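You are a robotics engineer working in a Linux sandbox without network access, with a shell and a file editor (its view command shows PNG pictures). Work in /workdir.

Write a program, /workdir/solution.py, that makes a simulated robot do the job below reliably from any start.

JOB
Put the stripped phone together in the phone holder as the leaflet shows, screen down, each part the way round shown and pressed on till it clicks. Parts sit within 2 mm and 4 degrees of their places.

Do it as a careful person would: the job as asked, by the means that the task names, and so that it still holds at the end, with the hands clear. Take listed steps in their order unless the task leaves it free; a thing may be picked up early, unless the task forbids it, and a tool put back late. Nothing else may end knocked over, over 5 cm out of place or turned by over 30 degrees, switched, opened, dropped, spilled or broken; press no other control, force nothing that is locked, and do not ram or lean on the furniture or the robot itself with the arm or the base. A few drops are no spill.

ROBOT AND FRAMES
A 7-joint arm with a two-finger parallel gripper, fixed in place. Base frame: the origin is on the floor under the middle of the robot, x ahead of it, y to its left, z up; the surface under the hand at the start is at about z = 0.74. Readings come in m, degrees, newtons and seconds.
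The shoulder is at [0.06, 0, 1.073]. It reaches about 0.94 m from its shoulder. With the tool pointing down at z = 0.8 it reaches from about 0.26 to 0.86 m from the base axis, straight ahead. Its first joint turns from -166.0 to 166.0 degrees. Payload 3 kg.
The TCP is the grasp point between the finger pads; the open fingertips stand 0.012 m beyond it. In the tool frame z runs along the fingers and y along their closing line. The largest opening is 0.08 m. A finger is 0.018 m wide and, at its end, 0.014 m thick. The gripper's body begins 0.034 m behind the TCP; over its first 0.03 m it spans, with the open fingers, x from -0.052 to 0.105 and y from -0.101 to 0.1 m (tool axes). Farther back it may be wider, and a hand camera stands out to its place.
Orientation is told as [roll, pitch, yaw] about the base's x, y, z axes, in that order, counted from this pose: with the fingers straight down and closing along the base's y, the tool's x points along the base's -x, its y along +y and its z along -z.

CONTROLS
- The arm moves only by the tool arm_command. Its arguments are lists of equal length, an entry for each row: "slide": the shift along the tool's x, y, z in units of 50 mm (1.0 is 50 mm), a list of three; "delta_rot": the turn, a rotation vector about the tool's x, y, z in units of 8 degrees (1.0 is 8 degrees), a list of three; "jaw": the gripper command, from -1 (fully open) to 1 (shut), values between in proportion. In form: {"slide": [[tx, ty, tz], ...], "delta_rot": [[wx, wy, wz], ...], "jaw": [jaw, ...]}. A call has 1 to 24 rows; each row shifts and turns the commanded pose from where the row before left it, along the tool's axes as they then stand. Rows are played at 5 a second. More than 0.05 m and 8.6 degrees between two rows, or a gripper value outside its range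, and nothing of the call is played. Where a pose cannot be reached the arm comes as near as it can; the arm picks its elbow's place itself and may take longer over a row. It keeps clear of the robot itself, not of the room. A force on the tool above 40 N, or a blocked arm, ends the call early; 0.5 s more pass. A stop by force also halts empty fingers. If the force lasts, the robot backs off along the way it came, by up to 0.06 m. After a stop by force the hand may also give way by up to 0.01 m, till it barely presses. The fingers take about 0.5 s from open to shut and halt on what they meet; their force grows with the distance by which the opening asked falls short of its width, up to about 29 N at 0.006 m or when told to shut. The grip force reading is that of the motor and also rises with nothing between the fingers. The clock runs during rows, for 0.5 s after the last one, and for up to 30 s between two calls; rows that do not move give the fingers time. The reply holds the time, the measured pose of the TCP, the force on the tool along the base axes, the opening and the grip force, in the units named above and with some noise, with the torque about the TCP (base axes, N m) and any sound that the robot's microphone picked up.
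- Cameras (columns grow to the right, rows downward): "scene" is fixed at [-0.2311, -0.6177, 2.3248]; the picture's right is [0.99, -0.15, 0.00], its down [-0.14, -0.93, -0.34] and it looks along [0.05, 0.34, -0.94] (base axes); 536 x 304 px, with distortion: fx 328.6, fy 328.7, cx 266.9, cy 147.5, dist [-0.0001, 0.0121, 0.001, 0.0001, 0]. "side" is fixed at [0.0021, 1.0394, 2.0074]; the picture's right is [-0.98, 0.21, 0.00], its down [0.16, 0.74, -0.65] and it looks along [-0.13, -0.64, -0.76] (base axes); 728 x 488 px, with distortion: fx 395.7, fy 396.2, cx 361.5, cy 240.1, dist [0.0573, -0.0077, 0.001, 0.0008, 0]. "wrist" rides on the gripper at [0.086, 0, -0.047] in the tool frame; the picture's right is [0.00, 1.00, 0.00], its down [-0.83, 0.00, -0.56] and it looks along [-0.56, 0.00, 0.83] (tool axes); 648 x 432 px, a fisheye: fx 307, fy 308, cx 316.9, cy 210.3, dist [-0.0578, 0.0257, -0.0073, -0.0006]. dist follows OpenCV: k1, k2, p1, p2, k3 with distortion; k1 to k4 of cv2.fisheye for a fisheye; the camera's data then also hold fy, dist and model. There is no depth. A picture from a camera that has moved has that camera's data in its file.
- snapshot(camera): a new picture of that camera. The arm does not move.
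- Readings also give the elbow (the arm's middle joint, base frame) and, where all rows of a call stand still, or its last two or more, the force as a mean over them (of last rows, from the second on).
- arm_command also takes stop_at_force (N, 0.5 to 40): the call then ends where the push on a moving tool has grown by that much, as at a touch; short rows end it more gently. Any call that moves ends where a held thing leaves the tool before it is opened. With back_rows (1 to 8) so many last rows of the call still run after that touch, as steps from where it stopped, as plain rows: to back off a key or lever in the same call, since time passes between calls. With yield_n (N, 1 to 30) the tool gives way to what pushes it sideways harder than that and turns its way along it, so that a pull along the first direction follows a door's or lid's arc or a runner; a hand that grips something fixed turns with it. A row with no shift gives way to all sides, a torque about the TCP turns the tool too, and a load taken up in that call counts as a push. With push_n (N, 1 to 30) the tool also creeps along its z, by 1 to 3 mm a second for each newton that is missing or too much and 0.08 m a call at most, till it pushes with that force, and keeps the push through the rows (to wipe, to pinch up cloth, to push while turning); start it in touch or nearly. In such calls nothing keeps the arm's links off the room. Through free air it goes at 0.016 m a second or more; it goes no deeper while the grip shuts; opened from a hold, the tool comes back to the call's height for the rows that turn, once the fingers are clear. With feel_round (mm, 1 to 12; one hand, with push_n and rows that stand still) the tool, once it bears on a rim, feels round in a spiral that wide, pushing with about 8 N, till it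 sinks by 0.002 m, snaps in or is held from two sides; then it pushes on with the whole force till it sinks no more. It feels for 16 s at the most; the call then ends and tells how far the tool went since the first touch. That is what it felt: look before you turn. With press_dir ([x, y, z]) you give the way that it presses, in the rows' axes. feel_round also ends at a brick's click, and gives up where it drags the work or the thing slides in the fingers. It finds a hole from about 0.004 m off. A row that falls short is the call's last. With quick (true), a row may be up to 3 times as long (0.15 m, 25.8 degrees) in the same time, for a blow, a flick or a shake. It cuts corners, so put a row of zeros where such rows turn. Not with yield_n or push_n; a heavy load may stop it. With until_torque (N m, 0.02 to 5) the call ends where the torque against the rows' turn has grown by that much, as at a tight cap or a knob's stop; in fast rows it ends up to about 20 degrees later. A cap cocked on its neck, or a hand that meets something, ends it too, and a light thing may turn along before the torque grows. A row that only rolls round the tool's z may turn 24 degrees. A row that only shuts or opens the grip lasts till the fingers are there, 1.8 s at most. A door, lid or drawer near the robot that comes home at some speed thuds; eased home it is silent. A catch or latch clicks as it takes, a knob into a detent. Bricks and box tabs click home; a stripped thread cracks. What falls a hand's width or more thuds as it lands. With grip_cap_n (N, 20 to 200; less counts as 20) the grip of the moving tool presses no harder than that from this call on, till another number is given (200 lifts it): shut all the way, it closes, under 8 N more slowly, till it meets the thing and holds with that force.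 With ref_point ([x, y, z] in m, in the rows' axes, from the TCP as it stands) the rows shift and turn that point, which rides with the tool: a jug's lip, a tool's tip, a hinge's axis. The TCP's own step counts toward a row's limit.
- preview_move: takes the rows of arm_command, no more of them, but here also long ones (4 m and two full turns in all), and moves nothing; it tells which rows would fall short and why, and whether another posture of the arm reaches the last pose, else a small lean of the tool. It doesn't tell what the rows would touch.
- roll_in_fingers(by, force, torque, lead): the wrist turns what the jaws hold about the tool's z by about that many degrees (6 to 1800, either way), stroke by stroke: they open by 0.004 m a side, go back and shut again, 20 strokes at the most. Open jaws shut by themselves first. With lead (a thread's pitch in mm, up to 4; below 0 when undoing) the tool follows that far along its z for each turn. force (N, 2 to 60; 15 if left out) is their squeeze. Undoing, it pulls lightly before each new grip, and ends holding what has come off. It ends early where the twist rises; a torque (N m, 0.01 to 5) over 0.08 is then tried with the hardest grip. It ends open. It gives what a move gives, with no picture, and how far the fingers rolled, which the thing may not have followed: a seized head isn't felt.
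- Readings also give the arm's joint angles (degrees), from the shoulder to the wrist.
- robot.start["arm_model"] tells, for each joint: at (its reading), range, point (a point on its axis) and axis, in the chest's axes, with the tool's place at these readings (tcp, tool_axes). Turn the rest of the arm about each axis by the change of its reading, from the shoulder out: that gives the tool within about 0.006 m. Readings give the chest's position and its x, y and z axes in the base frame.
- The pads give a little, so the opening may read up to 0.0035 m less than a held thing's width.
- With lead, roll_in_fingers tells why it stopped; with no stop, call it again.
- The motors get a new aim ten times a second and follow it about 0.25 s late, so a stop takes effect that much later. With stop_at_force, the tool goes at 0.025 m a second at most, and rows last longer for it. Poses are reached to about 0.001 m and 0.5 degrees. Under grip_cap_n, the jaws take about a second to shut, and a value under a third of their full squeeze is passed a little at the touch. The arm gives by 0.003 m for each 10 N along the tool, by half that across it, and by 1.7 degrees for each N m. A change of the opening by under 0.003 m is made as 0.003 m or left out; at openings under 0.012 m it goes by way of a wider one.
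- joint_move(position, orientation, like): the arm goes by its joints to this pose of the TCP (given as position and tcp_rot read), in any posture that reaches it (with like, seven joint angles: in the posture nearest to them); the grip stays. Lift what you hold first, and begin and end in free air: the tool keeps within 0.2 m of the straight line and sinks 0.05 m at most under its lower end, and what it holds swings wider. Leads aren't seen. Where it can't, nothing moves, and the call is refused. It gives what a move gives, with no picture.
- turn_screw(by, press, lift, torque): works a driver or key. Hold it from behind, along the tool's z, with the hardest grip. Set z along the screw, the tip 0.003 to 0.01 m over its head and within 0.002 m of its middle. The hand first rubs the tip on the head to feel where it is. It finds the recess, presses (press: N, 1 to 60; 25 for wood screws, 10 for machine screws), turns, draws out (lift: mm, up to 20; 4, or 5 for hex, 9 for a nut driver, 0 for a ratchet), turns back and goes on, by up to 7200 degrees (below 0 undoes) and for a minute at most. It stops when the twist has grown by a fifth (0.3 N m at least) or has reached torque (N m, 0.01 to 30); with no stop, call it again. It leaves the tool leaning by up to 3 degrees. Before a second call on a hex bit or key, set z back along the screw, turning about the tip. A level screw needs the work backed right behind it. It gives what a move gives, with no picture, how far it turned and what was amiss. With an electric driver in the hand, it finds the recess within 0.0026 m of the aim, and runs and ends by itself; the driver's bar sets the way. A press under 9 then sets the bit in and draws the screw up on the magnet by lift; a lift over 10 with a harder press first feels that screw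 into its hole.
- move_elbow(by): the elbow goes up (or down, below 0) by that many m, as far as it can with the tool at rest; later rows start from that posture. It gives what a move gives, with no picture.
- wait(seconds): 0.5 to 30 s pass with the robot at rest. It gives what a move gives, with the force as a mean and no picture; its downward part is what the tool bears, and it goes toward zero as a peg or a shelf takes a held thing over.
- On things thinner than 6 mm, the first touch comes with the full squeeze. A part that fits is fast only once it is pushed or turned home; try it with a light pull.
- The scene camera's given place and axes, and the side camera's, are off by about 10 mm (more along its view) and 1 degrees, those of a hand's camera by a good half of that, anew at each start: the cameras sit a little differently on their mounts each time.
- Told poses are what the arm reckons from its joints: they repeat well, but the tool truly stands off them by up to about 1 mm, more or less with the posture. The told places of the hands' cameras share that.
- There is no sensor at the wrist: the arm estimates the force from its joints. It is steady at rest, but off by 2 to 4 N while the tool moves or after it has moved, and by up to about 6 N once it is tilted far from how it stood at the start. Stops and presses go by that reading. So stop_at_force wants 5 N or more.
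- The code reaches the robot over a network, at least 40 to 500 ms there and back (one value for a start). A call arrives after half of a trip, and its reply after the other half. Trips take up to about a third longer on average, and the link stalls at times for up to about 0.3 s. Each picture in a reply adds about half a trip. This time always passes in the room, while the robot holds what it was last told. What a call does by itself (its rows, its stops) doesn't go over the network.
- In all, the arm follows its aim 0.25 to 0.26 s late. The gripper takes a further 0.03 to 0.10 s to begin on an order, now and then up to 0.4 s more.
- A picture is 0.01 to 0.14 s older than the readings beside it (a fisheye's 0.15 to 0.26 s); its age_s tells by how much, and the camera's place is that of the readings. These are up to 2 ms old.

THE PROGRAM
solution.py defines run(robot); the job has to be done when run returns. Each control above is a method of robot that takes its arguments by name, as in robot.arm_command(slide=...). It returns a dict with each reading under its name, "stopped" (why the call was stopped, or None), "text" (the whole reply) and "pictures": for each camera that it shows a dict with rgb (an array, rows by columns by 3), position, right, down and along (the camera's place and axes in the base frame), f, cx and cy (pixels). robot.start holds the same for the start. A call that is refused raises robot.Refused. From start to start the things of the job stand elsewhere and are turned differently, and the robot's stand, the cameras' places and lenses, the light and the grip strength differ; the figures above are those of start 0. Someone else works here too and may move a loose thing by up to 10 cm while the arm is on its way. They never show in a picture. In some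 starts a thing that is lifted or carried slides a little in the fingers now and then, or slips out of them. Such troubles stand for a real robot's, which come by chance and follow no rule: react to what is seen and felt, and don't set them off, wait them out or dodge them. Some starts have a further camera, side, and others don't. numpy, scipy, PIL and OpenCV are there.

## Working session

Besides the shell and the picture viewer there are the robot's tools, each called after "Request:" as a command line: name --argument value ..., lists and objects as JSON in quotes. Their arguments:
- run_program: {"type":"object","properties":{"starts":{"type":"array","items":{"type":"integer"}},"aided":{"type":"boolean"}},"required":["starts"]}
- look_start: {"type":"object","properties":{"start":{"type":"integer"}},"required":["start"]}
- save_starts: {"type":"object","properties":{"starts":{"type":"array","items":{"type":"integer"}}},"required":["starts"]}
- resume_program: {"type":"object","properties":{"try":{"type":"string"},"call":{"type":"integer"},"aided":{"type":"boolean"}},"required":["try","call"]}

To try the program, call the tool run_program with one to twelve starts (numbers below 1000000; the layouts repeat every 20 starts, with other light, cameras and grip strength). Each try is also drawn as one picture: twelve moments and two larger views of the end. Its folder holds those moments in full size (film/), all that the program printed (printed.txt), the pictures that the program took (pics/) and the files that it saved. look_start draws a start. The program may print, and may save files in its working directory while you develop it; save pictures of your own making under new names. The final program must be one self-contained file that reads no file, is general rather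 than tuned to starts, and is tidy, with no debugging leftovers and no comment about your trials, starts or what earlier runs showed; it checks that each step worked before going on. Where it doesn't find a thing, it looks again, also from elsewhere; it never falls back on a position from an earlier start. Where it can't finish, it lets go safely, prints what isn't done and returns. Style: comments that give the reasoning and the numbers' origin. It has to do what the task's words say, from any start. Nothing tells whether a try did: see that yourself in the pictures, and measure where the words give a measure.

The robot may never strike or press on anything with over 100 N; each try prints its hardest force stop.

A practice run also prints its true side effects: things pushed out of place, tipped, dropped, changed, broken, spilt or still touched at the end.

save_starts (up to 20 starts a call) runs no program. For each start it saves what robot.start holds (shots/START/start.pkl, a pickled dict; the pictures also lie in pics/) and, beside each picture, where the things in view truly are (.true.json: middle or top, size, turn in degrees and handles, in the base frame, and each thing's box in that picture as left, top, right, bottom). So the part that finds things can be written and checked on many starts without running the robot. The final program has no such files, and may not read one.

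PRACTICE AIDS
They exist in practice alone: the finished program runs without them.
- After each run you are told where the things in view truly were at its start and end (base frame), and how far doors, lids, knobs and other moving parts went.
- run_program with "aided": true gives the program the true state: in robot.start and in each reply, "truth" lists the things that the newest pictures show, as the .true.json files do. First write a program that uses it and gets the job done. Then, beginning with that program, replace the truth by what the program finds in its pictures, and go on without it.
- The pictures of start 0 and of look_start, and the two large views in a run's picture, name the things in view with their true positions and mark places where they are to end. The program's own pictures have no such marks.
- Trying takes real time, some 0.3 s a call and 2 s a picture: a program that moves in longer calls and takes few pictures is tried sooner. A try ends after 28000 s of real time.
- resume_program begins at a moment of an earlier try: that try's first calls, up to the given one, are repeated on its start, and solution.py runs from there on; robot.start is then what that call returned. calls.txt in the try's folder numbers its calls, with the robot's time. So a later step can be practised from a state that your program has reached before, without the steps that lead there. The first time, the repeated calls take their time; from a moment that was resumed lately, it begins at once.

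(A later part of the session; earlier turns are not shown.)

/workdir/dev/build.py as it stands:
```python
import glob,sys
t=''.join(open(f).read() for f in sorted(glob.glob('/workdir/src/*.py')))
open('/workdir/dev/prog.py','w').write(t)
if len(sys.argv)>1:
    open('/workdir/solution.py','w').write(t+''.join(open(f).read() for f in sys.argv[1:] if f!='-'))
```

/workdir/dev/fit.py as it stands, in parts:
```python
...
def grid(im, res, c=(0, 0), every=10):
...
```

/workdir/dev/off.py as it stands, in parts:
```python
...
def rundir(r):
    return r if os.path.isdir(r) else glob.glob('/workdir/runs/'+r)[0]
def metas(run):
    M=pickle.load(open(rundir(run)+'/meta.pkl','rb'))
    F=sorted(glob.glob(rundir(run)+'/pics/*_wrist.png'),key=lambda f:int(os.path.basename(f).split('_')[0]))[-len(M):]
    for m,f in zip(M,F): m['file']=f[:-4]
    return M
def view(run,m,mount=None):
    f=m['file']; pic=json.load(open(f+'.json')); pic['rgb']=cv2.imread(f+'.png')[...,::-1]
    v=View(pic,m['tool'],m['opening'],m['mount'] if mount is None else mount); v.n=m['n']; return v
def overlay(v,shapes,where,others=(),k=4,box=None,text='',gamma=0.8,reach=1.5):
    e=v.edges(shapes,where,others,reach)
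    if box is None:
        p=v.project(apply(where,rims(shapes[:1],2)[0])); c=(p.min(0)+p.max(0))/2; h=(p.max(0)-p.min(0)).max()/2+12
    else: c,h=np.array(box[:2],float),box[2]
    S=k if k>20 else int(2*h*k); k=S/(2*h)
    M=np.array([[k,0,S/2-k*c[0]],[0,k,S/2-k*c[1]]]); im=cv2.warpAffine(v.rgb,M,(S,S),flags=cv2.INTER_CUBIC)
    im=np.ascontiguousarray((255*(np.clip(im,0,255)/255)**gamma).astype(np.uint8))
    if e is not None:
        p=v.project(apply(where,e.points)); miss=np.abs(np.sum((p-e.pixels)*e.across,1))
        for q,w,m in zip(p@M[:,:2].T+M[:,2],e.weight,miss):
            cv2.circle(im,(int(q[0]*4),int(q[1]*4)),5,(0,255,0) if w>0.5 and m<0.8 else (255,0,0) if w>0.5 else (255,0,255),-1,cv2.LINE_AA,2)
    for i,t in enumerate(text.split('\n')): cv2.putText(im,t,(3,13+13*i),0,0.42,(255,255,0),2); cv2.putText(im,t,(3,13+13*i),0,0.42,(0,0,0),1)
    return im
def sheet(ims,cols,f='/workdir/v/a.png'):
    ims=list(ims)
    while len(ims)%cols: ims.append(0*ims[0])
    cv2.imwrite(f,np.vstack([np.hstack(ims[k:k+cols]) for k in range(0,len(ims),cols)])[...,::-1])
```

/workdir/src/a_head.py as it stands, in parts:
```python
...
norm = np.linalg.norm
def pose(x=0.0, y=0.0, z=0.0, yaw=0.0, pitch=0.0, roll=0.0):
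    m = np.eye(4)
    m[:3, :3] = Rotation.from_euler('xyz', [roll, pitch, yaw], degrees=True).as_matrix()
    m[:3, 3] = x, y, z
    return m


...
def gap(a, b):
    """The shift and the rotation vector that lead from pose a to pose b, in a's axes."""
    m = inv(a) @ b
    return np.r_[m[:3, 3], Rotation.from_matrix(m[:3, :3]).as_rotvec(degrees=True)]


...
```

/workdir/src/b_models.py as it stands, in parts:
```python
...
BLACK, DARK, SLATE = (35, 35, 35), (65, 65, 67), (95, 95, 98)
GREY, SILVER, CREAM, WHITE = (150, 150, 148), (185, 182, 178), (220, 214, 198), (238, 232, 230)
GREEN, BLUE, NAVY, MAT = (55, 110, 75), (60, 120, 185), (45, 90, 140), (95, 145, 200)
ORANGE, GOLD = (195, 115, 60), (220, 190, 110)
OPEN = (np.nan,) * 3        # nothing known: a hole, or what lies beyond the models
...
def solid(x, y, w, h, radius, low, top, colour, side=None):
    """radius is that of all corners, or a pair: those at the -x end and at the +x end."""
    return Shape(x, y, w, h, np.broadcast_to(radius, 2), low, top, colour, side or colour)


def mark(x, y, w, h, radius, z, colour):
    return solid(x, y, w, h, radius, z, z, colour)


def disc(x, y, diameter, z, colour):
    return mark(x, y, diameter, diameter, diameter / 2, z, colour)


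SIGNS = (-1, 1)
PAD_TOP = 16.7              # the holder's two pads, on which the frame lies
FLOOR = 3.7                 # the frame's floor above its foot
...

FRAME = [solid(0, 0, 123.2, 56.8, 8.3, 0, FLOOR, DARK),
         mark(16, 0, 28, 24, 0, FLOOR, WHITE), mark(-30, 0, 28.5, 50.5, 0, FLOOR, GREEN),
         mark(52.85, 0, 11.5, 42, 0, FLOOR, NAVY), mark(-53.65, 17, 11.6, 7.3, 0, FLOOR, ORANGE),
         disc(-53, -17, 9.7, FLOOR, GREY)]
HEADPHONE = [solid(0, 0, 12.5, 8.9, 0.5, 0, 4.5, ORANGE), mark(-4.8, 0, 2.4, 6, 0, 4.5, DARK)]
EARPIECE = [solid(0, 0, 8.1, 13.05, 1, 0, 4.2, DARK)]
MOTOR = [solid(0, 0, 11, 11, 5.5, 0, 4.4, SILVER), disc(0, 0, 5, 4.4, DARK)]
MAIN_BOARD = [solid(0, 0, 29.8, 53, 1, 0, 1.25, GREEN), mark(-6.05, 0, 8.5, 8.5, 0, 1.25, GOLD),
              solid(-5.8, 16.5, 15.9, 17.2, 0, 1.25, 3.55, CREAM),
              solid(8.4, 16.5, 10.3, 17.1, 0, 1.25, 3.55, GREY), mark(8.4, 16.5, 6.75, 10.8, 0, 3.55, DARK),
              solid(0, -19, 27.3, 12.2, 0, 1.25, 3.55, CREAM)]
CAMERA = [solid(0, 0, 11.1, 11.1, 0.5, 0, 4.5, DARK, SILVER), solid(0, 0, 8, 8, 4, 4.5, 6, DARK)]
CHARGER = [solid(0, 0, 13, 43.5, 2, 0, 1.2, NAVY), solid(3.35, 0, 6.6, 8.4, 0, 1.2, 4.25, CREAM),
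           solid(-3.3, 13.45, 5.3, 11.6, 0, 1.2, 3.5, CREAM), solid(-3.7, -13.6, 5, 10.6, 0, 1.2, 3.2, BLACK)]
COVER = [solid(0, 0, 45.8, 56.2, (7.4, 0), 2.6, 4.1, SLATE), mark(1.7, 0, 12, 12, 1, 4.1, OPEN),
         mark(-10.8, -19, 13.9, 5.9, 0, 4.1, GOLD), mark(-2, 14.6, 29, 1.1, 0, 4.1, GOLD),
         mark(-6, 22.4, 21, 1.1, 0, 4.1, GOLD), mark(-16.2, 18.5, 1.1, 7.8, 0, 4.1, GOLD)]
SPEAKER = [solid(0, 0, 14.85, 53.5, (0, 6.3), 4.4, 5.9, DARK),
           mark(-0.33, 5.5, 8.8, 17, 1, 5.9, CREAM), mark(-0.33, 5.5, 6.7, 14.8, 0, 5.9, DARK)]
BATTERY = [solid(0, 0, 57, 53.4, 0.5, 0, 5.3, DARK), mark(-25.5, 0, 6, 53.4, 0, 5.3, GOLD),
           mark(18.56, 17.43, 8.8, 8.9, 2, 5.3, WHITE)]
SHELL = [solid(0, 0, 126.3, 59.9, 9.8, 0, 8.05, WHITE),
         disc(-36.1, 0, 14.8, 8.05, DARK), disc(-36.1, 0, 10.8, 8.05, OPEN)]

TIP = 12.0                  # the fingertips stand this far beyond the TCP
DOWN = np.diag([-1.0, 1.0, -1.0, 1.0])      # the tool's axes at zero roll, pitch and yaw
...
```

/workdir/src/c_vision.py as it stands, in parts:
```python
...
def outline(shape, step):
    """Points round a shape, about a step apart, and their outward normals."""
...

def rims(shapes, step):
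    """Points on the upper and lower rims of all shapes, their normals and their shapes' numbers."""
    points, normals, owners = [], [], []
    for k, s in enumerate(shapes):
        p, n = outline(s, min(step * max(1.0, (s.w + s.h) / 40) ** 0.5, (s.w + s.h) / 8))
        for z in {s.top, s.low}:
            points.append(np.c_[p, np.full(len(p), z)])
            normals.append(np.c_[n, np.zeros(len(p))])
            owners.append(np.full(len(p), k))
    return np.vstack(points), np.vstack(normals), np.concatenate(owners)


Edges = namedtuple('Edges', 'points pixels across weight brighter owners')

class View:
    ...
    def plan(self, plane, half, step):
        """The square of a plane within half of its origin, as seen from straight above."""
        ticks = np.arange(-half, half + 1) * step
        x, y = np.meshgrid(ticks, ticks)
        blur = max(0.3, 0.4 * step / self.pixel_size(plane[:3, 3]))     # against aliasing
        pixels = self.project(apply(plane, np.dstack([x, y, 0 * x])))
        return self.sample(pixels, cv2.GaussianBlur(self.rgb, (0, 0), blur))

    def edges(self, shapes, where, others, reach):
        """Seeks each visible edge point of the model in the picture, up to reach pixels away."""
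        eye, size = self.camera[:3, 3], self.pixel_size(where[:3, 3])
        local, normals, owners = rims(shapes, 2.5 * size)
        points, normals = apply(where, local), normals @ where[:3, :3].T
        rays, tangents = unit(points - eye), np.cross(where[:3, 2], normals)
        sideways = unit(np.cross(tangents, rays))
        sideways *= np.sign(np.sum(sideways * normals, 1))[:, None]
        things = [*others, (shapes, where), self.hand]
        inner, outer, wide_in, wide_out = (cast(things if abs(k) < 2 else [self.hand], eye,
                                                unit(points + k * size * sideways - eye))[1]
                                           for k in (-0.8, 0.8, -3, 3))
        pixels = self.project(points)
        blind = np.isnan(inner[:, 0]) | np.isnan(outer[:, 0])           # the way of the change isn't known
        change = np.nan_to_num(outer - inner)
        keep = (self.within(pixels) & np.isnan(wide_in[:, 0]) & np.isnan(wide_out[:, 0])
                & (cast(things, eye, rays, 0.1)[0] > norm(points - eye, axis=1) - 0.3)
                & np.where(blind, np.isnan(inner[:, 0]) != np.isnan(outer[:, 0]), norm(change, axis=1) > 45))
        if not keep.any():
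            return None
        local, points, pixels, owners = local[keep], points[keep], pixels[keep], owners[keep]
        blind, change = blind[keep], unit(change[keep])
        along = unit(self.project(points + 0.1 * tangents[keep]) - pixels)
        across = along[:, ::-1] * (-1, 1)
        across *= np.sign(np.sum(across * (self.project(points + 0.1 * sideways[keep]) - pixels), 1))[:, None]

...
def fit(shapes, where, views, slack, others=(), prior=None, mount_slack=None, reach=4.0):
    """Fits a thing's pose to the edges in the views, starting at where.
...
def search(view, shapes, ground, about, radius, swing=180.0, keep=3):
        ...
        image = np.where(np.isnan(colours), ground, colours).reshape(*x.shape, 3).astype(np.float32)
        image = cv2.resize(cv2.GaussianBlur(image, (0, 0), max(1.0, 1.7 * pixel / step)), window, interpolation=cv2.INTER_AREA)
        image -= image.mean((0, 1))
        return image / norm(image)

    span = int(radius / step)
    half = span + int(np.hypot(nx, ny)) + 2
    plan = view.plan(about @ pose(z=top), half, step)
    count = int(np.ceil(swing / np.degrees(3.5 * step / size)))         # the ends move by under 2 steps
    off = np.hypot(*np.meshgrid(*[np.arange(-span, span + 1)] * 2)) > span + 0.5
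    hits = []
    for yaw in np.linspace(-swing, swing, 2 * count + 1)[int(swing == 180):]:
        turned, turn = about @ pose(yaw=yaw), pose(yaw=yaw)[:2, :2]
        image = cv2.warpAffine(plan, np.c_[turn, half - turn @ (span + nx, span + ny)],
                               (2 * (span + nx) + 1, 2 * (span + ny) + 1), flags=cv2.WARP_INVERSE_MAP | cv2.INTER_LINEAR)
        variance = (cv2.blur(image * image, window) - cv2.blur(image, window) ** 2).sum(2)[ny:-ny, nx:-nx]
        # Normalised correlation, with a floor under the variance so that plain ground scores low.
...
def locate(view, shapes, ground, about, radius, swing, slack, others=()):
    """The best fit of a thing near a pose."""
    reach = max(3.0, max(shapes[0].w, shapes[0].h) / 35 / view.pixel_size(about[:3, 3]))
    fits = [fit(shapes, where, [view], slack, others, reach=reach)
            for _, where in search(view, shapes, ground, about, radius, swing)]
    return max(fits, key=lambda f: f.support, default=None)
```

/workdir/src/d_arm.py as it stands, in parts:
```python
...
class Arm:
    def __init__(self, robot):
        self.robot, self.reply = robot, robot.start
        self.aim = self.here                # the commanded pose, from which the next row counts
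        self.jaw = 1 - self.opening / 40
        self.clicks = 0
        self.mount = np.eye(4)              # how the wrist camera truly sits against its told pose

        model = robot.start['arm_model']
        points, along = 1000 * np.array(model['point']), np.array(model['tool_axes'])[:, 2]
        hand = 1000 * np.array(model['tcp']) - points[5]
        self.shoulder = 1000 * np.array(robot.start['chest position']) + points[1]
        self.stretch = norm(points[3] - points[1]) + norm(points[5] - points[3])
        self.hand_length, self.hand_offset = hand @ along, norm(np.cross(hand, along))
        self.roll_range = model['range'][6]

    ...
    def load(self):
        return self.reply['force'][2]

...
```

```bash
cd /workdir; sed -i 's|self.jaw = 1 - self.opening / 40|self.jaw = 1 - np.clip(self.opening, 0, 80) / 40|' src/d_arm.py; for d in runs/014*; do echo $d; grep -h -e ^holder -e ^touch -e '#' -e cannot -e truth $d/log.txt | cut -c1-200; done
cat > dev/t3.py <<'E'
from off import *
P={'coin motor':MOTOR,'grilled earpiece':EARPIECE,'headphone module':HEADPHONE,'square camera':CAMERA,'phone main board':MAIN_BOARD,'narrow charging board':CHARGER,'inner cover':COVER,'long loudspeaker':SPEAKER,'phone frame':FRAME,'flat battery':BATTERY,'phone back shell':SHELL}
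RUNS=['013_start17','013_start11']+['014_start%d'%k for k in (22,29,34,36,38,24,40)]
def truths(M):
    T={}
    for m in M:
        for t in m['truth'] or []:
            if 'size' in t: T[t['name']]=t
    return T
if __name__=='__main__':
  tag=sys.argv[1]; names=[n for n in P if any(k in n for k in sys.argv[2].split(','))]
  ims=[]
  for name in names:
    for run in RUNS:
        M=metas(run); T=truths(M); H=pickle.load(open(rundir(run)+'/cal.pkl','rb'))['holder']
        m=[m for m in M if m['label']==name+':'+tag]
        if not m: ims.append(np.zeros((200,200,3),np.uint8)); continue
        v=view(run,m[0]); t=T[name]; tp=pose(1e3*t['centre'][0],1e3*t['centre'][1],H[2,3]+10.8,t['yaw'])
        f=locate(v,P[name],CREAM,tp@pose(3,2,0,5),12,20,(3,3,0.3,0.3,0.3,6))
        if f is None: ims.append(overlay(v,P[name],tp,k=200,text='none')); continue
        g=gap(tp,f.pose); ims.append(overlay(v,P[name],f.pose,k=200,text='s%.2f n%d\n%.1f %.1f %.1f'%(f.support,f.count,g[0],g[1],g[5])))
  sheet(ims,9)
E
python dev/build.py; python dev/t3.py A coin,ear,head,camera,main,narrow
```

```text
runs/014_start21
runs/014_start22
holder [433.1 384.3 740.1 | -45.3 0.0 0.0] mount [ 5.33 -0.66  3.45 -0.15 -0.18  0.26] support 0.93 [0.01 0.01 0.03 0.   0.   0.03] 7
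touch 4.2:0 3.1:0 2.3:0 1.1:1 0.5:1 0.5:3 0.5:6 0.5:8 
runs/014_start24
holder [503.3 384.6 740.2 | -44.8 0.0 0.0] mount [-4.59  0.72 10.43 -0.15 -0.08 -0.21] support 0.92 [0.01 0.01 0.03 0.   0.   0.03] 7
touch 4.8:-0 3.7:0 2.8:0 1.9:0 0.8:0 0.5:2 0.4:5 0.4:7 0.4:10 
runs/014_start29
holder [575.5 454.4 740.4 | -44.9 0.0 0.0] mount [ 0.65 -3.04 12.51 -0.35  0.04  0.07] support 0.93 [0.01 0.01 0.04 0.   0.   0.03] 6
touch 5.0:-0 4.1:-1 3.1:-0 2.2:-1 1.2:-0 0.5:2 0.5:4 0.5:6 0.5:8 
cannot reach phone back shell A 6.423396705433902
cannot reach phone back shell B -1.1167414279564127
runs/014_start34
holder [539.6 349.0 740.5 | -45.4 0.0 0.0] mount [ 0.39 -5.62 -3.   -0.43 -0.75  0.48] support 0.92 [0.01 0.01 0.03 0.   0.   0.04] 7
touch 5.0:-1 3.8:-0 2.7:-0 1.6:-0 1.0:-1 0.2:0 0.2:2 0.2:4 0.2:7 0.2:9 
runs/014_start36
holder [433.1 455.2 740.4 | -45.1 0.0 0.0] mount [ 6.73  4.02  7.84 -0.1  -0.39  0.33] support 0.93 [0.01 0.01 0.04 0.   0.   0.03] 7
touch 4.6:1 3.9:2 2.7:2 1.6:1 0.8:2 0.3:4 0.3:7 0.3:9 
runs/014_start38
holder [504.1 525.6 740.5 | -44.5 0.0 0.0] mount [-2.31  3.01 -8.27  0.51  0.   -0.44] support 0.87 [0.01 0.01 0.06 0.   0.   0.04] 6
touch 5.3:1 4.6:1 3.6:1 2.8:2 1.8:2 0.9:2 0.1:3 0.1:5 0.1:7 0.1:8 
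cannot reach phone back shell B 2.461928480072629
runs/014_start40
holder [579.0 -85.3 741.0 | -89.8 0.0 0.0] mount [ 0.69  0.71  4.76 -0.32 -0.46 -0.04] support 0.91 [0.01 0.01 0.03 0.   0.   0.03] 7
touch 4.8:0 3.8:-0 2.9:-0 2.1:-0 1.0:-1 0.3:0 0.3:2 0.3:4 0.3:7 0.3:9 
```

View /workdir/v/a.png

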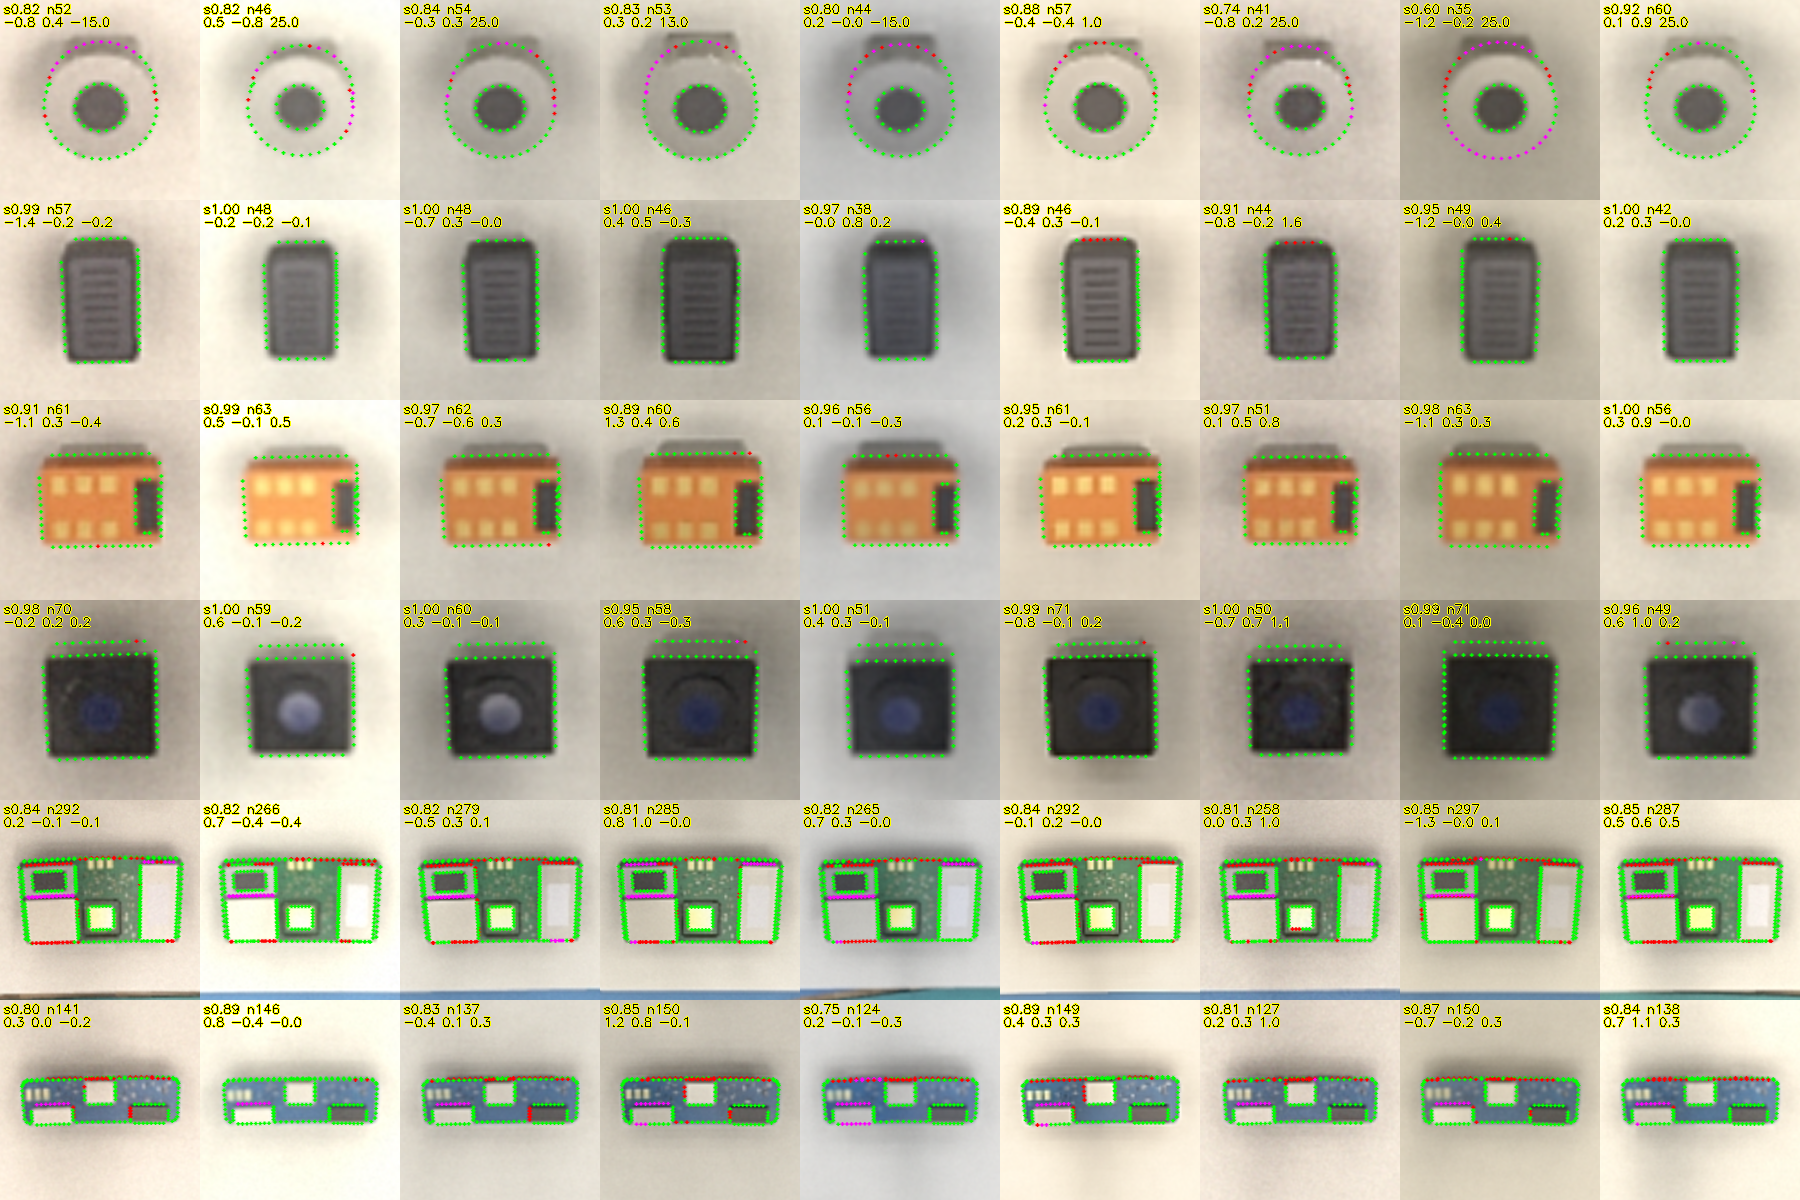

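```bash
cd /workdir; python dev/t3.py A cover,loud,frame,battery,shell; cp v/a.png v/b.png;  python dev/t3.py B coin,ear,head,camera,main,narrow,cover,loud,shell
```

```text
(no output)
```

View /workdir/v/b.png

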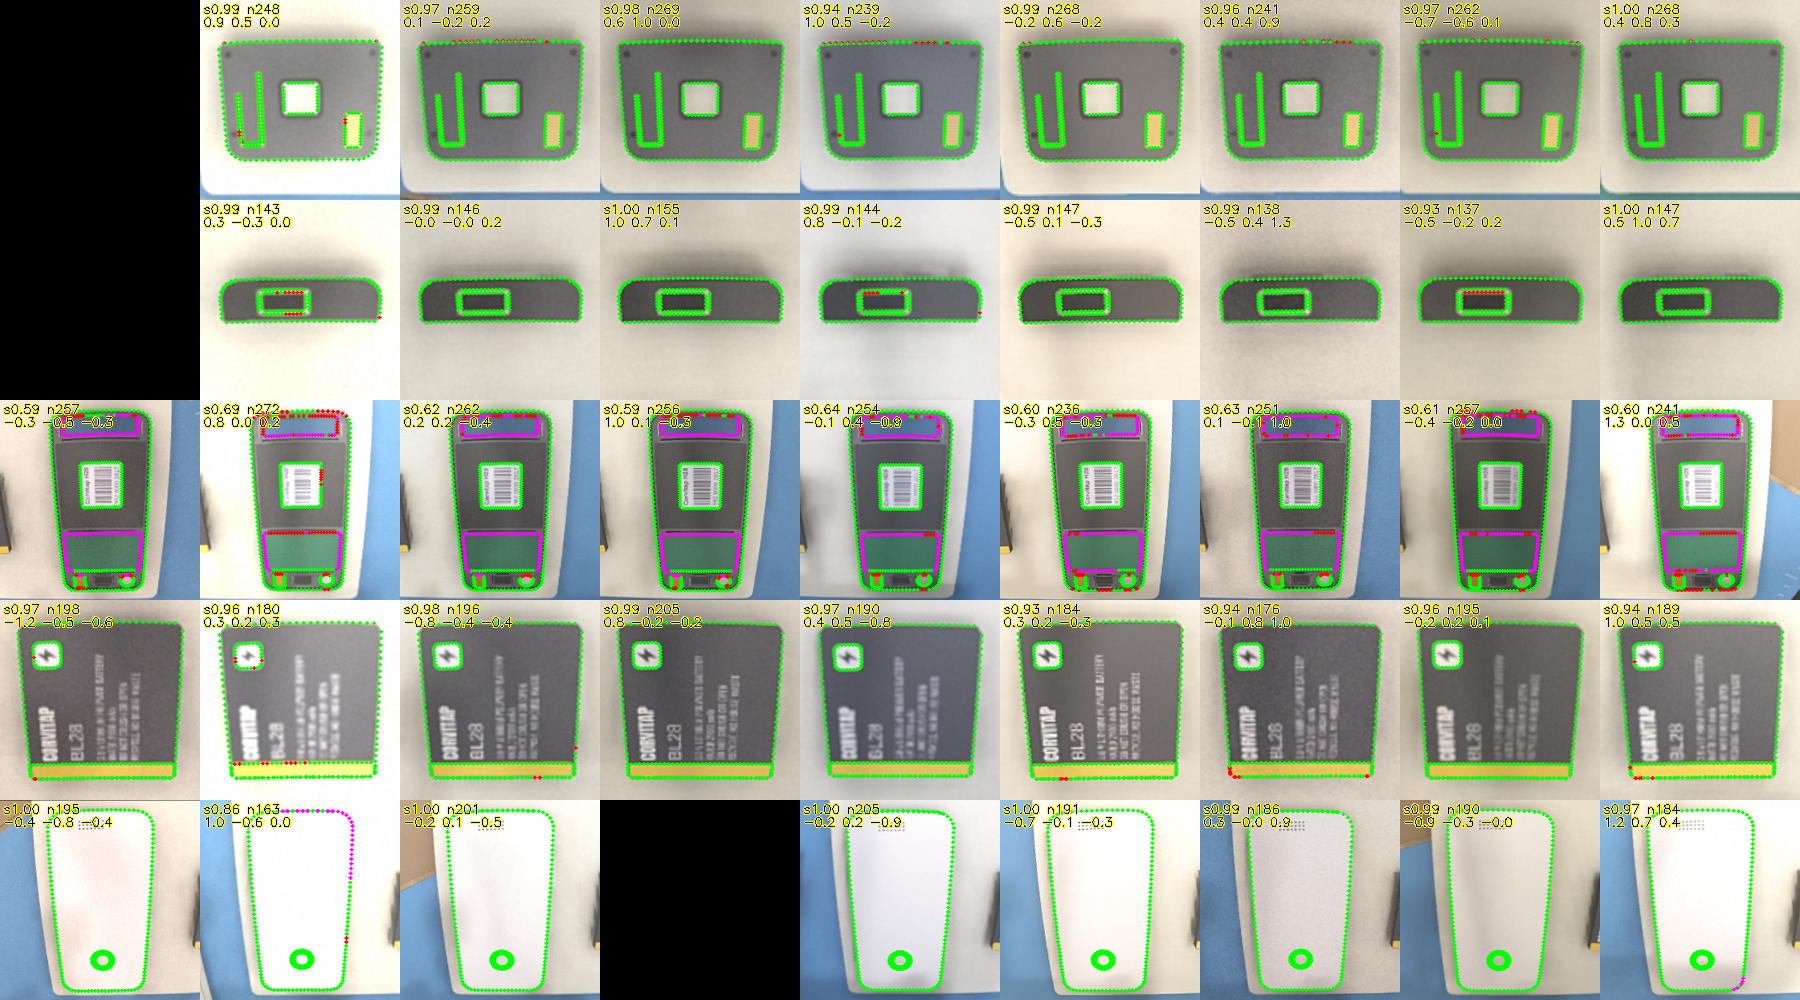

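View /workdir/v/a.png

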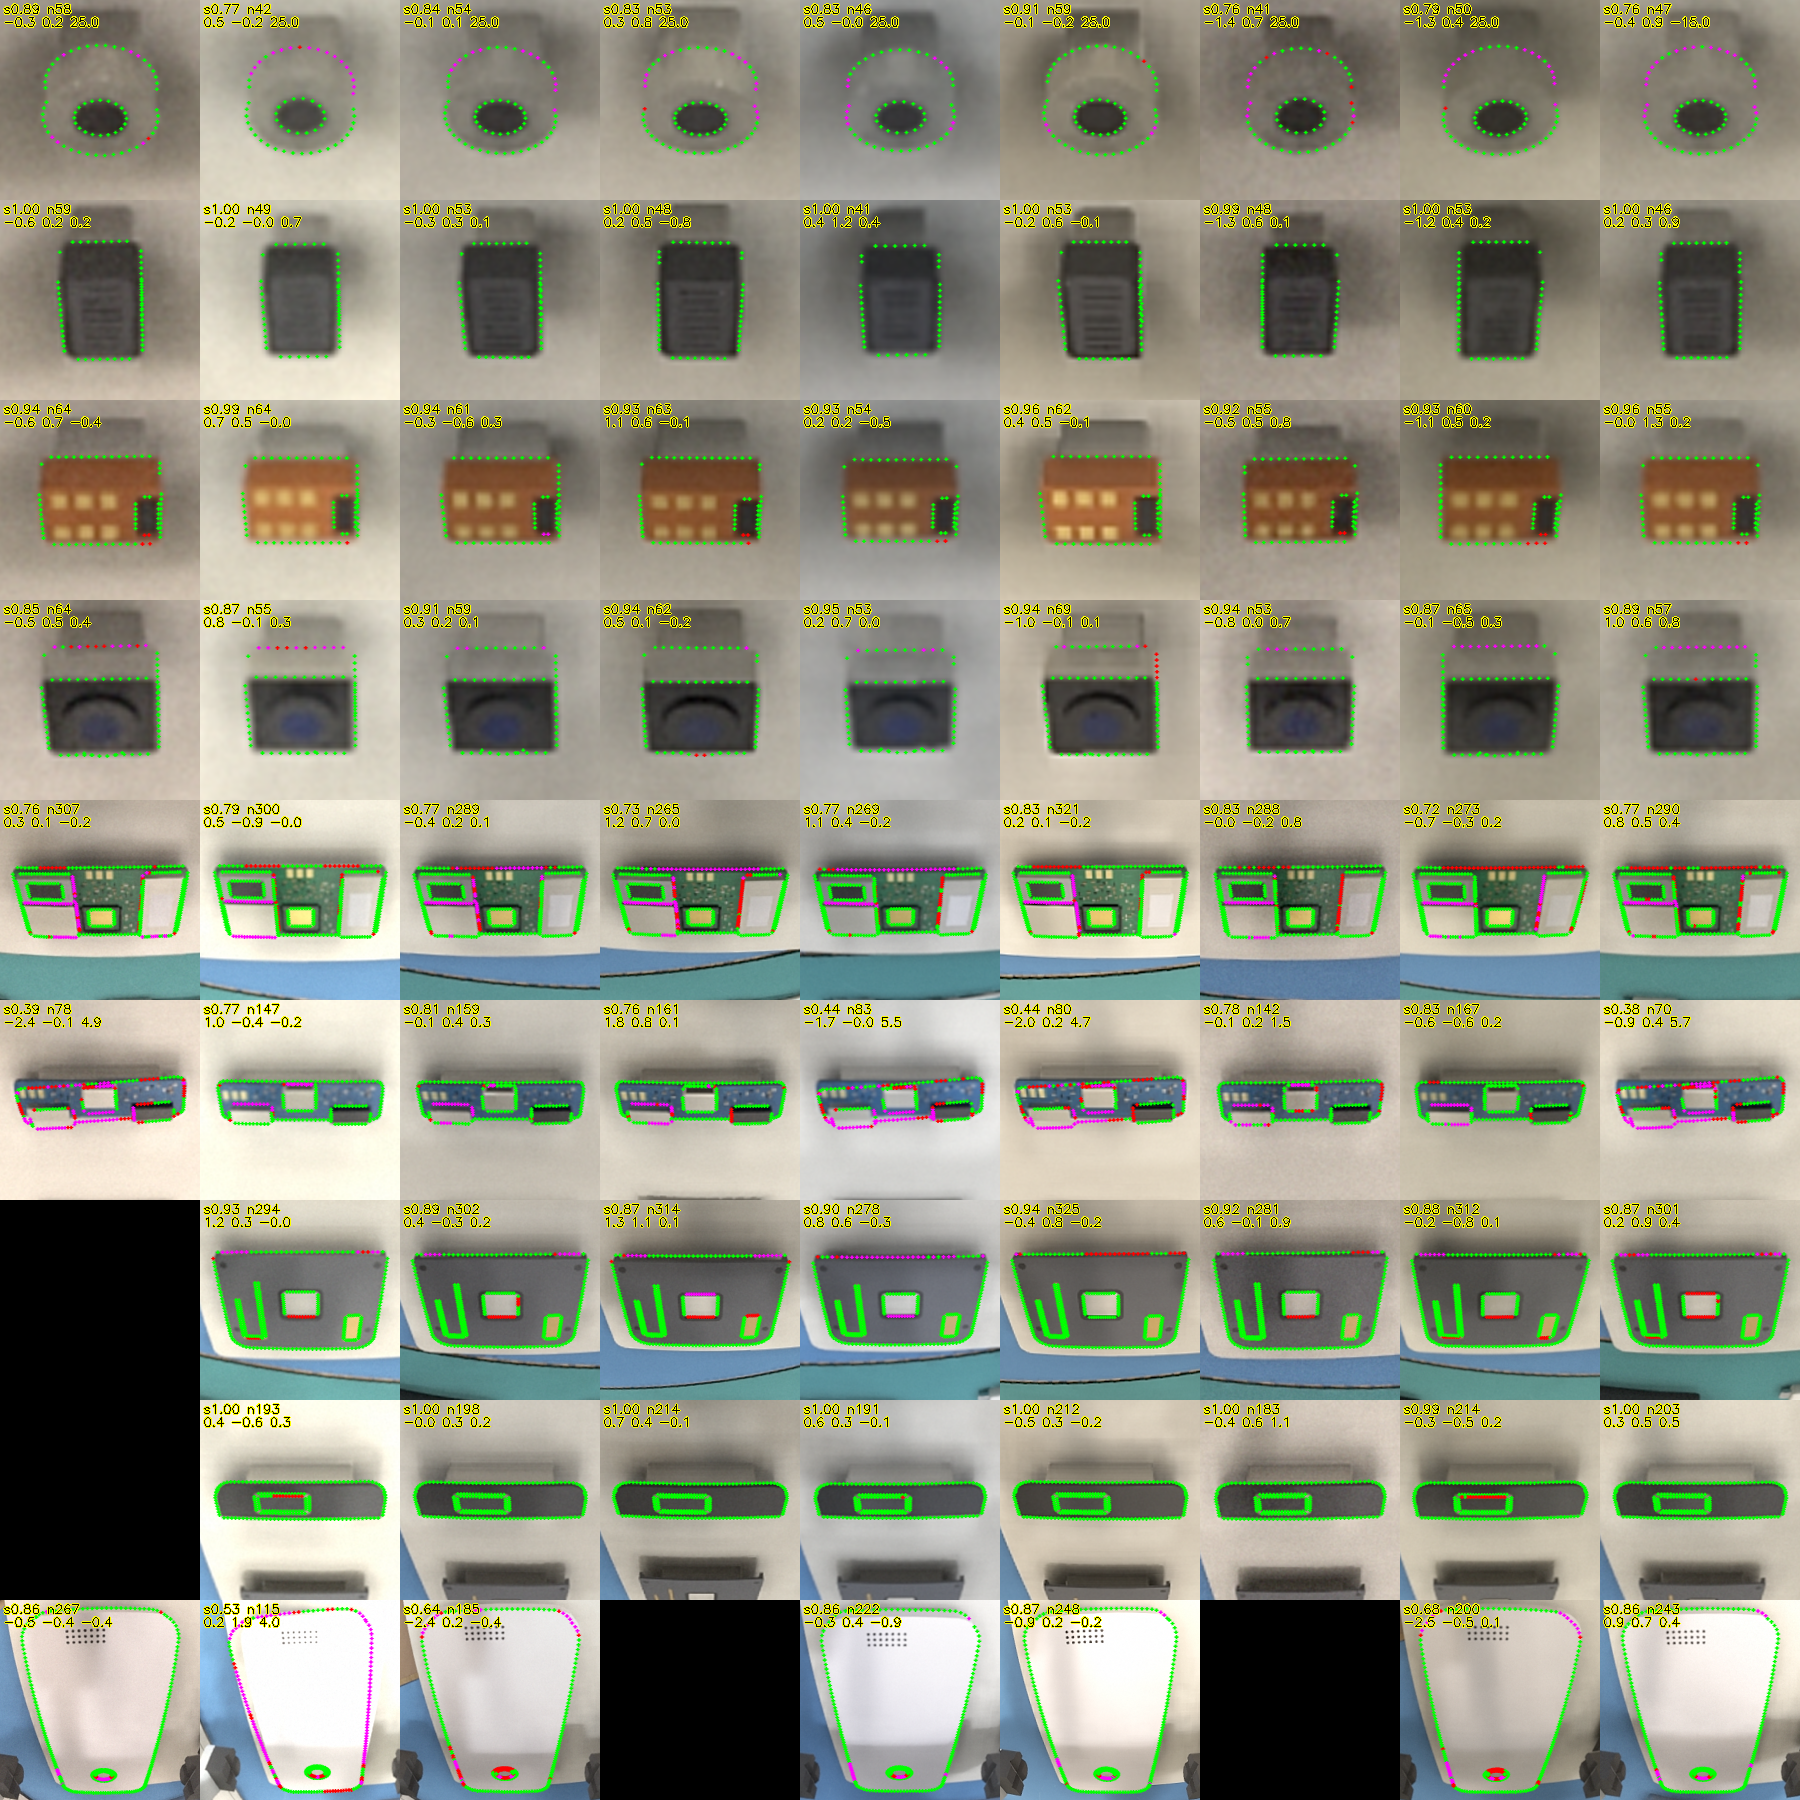

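```bash
cd /workdir; cat > dev/t4.py <<'E'
from t3 import *
from fit import grid
def avg(name,z,c,half,res,tag='A'):
    acc=[]
    for run in RUNS:
        M=metas(run); T=truths(M); H=pickle.load(open(rundir(run)+'/cal.pkl','rb'))['holder']
        m=[m for m in M if m['label']==name+':'+tag]
        if not m: continue
        v=view(run,m[0]); t=T[name]; tp=pose(1e3*t['centre'][0],1e3*t['centre'][1],H[2,3]+10.8,t['yaw'])
        f=fit(P[name],tp,[v],(3,3,0.3,0.3,0.3,1))
        acc.append(v.plan(f.pose@pose(c[0],c[1],z),half,res)[::-1])
    im=np.mean(acc,0); im=255*(np.clip(im,0,255)/255)**0.8
    return grid(im,res,c,5 if res<0.06 else 10)
ims=[avg('headphone module',4.5,(0,0),220,0.04),avg('grilled earpiece',4.2,(0,0),220,0.04),avg('square camera',6,(0,0),220,0.04),avg('phone back shell',8.05,(54,5),220,0.05,'B'),
avg('narrow charging board',1.2,(0,0),220,0.11),avg('phone main board',1.25,(0,0),220,0.13),avg('phone frame',3.7,(-35,0),220,0.14),avg('phone frame',3.7,(35,0),220,0.14)]
sheet(ims,4)
E
python dev/t4.py
```

```text
(no output)
```

View /workdir/v/a.png

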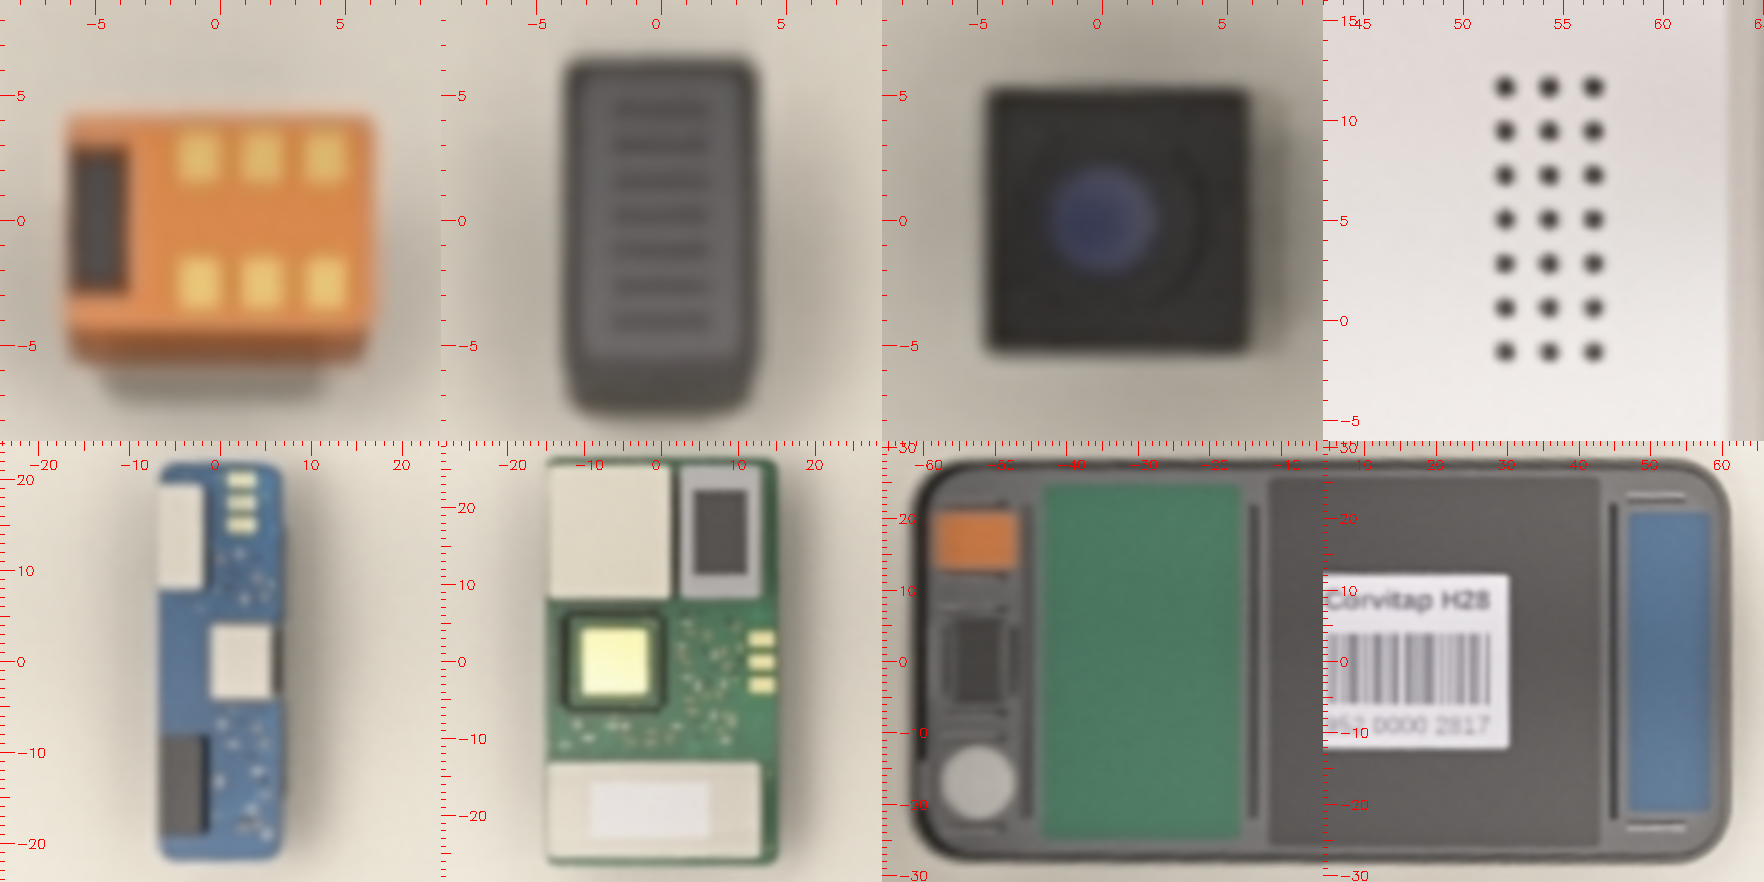

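```bash
cd /workdir; python - <<'E'
s=open('src/b_models.py').read()
a=s.index("FRAME = ["); b=s.index("TIP = 12.0")
s=s[:a]+'''FRAME = [solid(0, 0, 123.2, 56.8, 8.3, 0, FLOOR + 0.8, SLATE), ]
FRAME = [solid(0, 0, 123.2, 56.8, 8.3, 0, FLOOR, SLATE, DARK), mark(15.5, 0, 55, 51.2, 0, FLOOR, (75, 73, 72)),
         mark(16, 0, 28, 24, 0, FLOOR, WHITE), mark(-29.6, 0, 27.8, 49.8, 0, FLOOR, GREEN),
         mark(52.7, 0, 11.7, 42, 0, FLOOR, NAVY), mark(-52.8, 17, 11.8, 7.8, 0, FLOOR, ORANGE),
         disc(-52.7, -17, 10.2, FLOOR, SILVER)]

HEADPHONE = ([solid(0, 0, 12.5, 8.9, 0.5, 0, 4.5, ORANGE, RUST), mark(-4.8, 0, 2.4, 6, 0, 4.5, DARK)]
             + [mark(x, 2.5 * s, 1.7, 2.1, 0, 4.5, GOLD) for x in (-0.85, 1.7, 4.2) for s in SIGNS])

EARPIECE = [solid(0, 0, 8.1, 13.05, 1, 0, 4.2, DARK, BLACK)]

MOTOR = [solid(0, 0, 11, 11, 5.5, 0, 4.4, SILVER), disc(0, 0, 5, 4.4, DARK)]

MAIN_BOARD = ([solid(0, 0, 29.8, 53, 1, 0, 1.25, GREEN), mark(-6.05, 0, 13, 13, 1, 1.25, (45, 70, 55)),
               mark(-6.05, 0, 8.5, 8.5, 0, 1.25, GOLD), solid(-5.8, 16.5, 15.9, 17.2, 0, 1.25, 3.55, CREAM, SLATE),
               solid(8.4, 16.5, 10.3, 17.1, 0, 1.25, 3.55, GREY, SLATE), mark(8.4, 16.5, 6.75, 10.8, 0, 3.55, DARK),
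               solid(0, -19, 27.3, 12.2, 0, 1.25, 3.55, CREAM, SLATE)]
              + [mark(13.1, y, 3.3, 1.9, 0, 1.25, GOLD) for y in (-3, 0, 3)])

CAMERA = [solid(0, 0, 11.1, 11.1, 0.5, 0, 4.5, BLACK, GREY), solid(0, 0, 8, 8, 4, 4.5, 6, BLACK),
          disc(0, 0, 4.3, 6, (55, 55, 90))]

CHARGER = ([solid(0, 0, 13, 43.5, 2, 0, 1.2, NAVY), solid(3.35, 0, 6.6, 8.4, 0, 1.2, 4.25, CREAM, SLATE),
            solid(-3.3, 13.45, 5.3, 11.6, 0, 1.2, 3.5, CREAM, SLATE), solid(-3.7, -13.6, 5, 10.6, 0, 1.2, 3.2, DARK, BLACK)]
           + [mark(2.9, y, 3.1, 1.6, 0, 1.2, GOLD) for y in (15, 17.4, 19.8)])

COVER = [solid(0, 0, 45.8, 56.2, (7.4, 0), 2.6, 4.1, SLATE), mark(1.7, 0, 12, 12, 1, 4.1, OPEN),
         mark(-10.8, -19, 13.9, 5.9, 0, 4.1, GOLD), mark(-2, 14.6, 29, 1.1, 0, 4.1, GOLD),
         mark(-6, 22.4, 21, 1.1, 0, 4.1, GOLD), mark(-16.2, 18.5, 1.1, 7.8, 0, 4.1, GOLD)]

SPEAKER = [solid(0, 0, 14.85, 53.5, (0, 6.3), 4.4, 5.9, DARK),
           mark(-0.33, 5.5, 8.8, 17, 1, 5.9, CREAM), mark(-0.33, 5.5, 6.7, 14.8, 0, 5.9, DARK)]

BATTERY = [solid(0, 0, 57, 53.4, 0.5, 0, 5.3, DARK), mark(-25.5, 0, 6, 53.4, 0, 5.3, GOLD),
           mark(18.56, 17.43, 8.8, 8.9, 2, 5.3, WHITE)]

SHELL = ([solid(0, 0, 126.3, 59.9, 9.8, 0, 8.05, WHITE), disc(-36.1, 0, 14.8, 8.05, DARK), disc(-36.1, 0, 10.8, 8.05, OPEN)]
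         + [disc(x, 2.2 * k - 1.55, 1.1, 8.05, DARK) for x in (52.1, 54.3, 56.5) for k in range(7)])

'''.replace("FRAME = [solid(0, 0, 123.2, 56.8, 8.3, 0, FLOOR + 0.8, SLATE), ]\n","")+s[b:]
s=s.replace("(55, 110, 75), (60, 120, 185), (45, 90, 140)","(55, 110, 75), (60, 120, 185), (60, 100, 145)")
s=s.replace("ORANGE, GOLD = (195, 115, 60), (220, 190, 110)","ORANGE, RUST, GOLD = (205, 120, 60), (135, 75, 45), (225, 195, 115)")
s=s.replace("PAD_TOP = 16.7 ","PAD_TOP = 16.8 ")
open('src/b_models.py','w').write(s)
s=open('src/c_vision.py').read()
a=s.index("def rims("); b=s.index("Edges = named")
s=s[:a]+'''def rims(shapes, pixel):
    """Points on the upper and lower rims of all shapes that pixels of this size resolve, their
    normals, and for each the number of the first shape of its kind."""
    points, normals, kinds = [], [], []
    sizes = [(s.w, s.h) for s in shapes]
    for s in shapes:
        if min(s.w, s.h) < 2 * pixel:
            continue
        p, n = outline(s, min(2.5 * pixel * max(1.0, (s.w + s.h) / 40) ** 0.5, max(1.0, (s.w + s.h) / 8)))
        for z in {s.top, s.low}:
            points.append(np.c_[p, np.full(len(p), z)])
            normals.append(np.c_[n, np.zeros(len(p))])
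            kinds.append(np.full(len(p), sizes.index((s.w, s.h))))
    return np.vstack(points), np.vstack(normals), np.concatenate(kinds)


'''+s[b:]
s=s.replace("rims(shapes, 2.5 * size)","rims(shapes, size)").replace("owners","kinds").replace("norm(change, axis=1) > 45","norm(change, axis=1) > 40")
s=s.replace("count = int(np.ceil(swing / np.degrees(3.5 * step / size)))         # the ends move by under 2 steps","count = int(np.ceil(swing / np.degrees(3 * step / size)))           # the ends move by 1.5 steps")
open('src/c_vision.py','w').write(s)
E
sed -i 's/rims(shapes\[:1\],2)/rims(shapes[:1],0.8)/' dev/off.py
python dev/build.py; python dev/t3.py B head,camera,main,narrow,frame,shell
```

```text
(no output)
```

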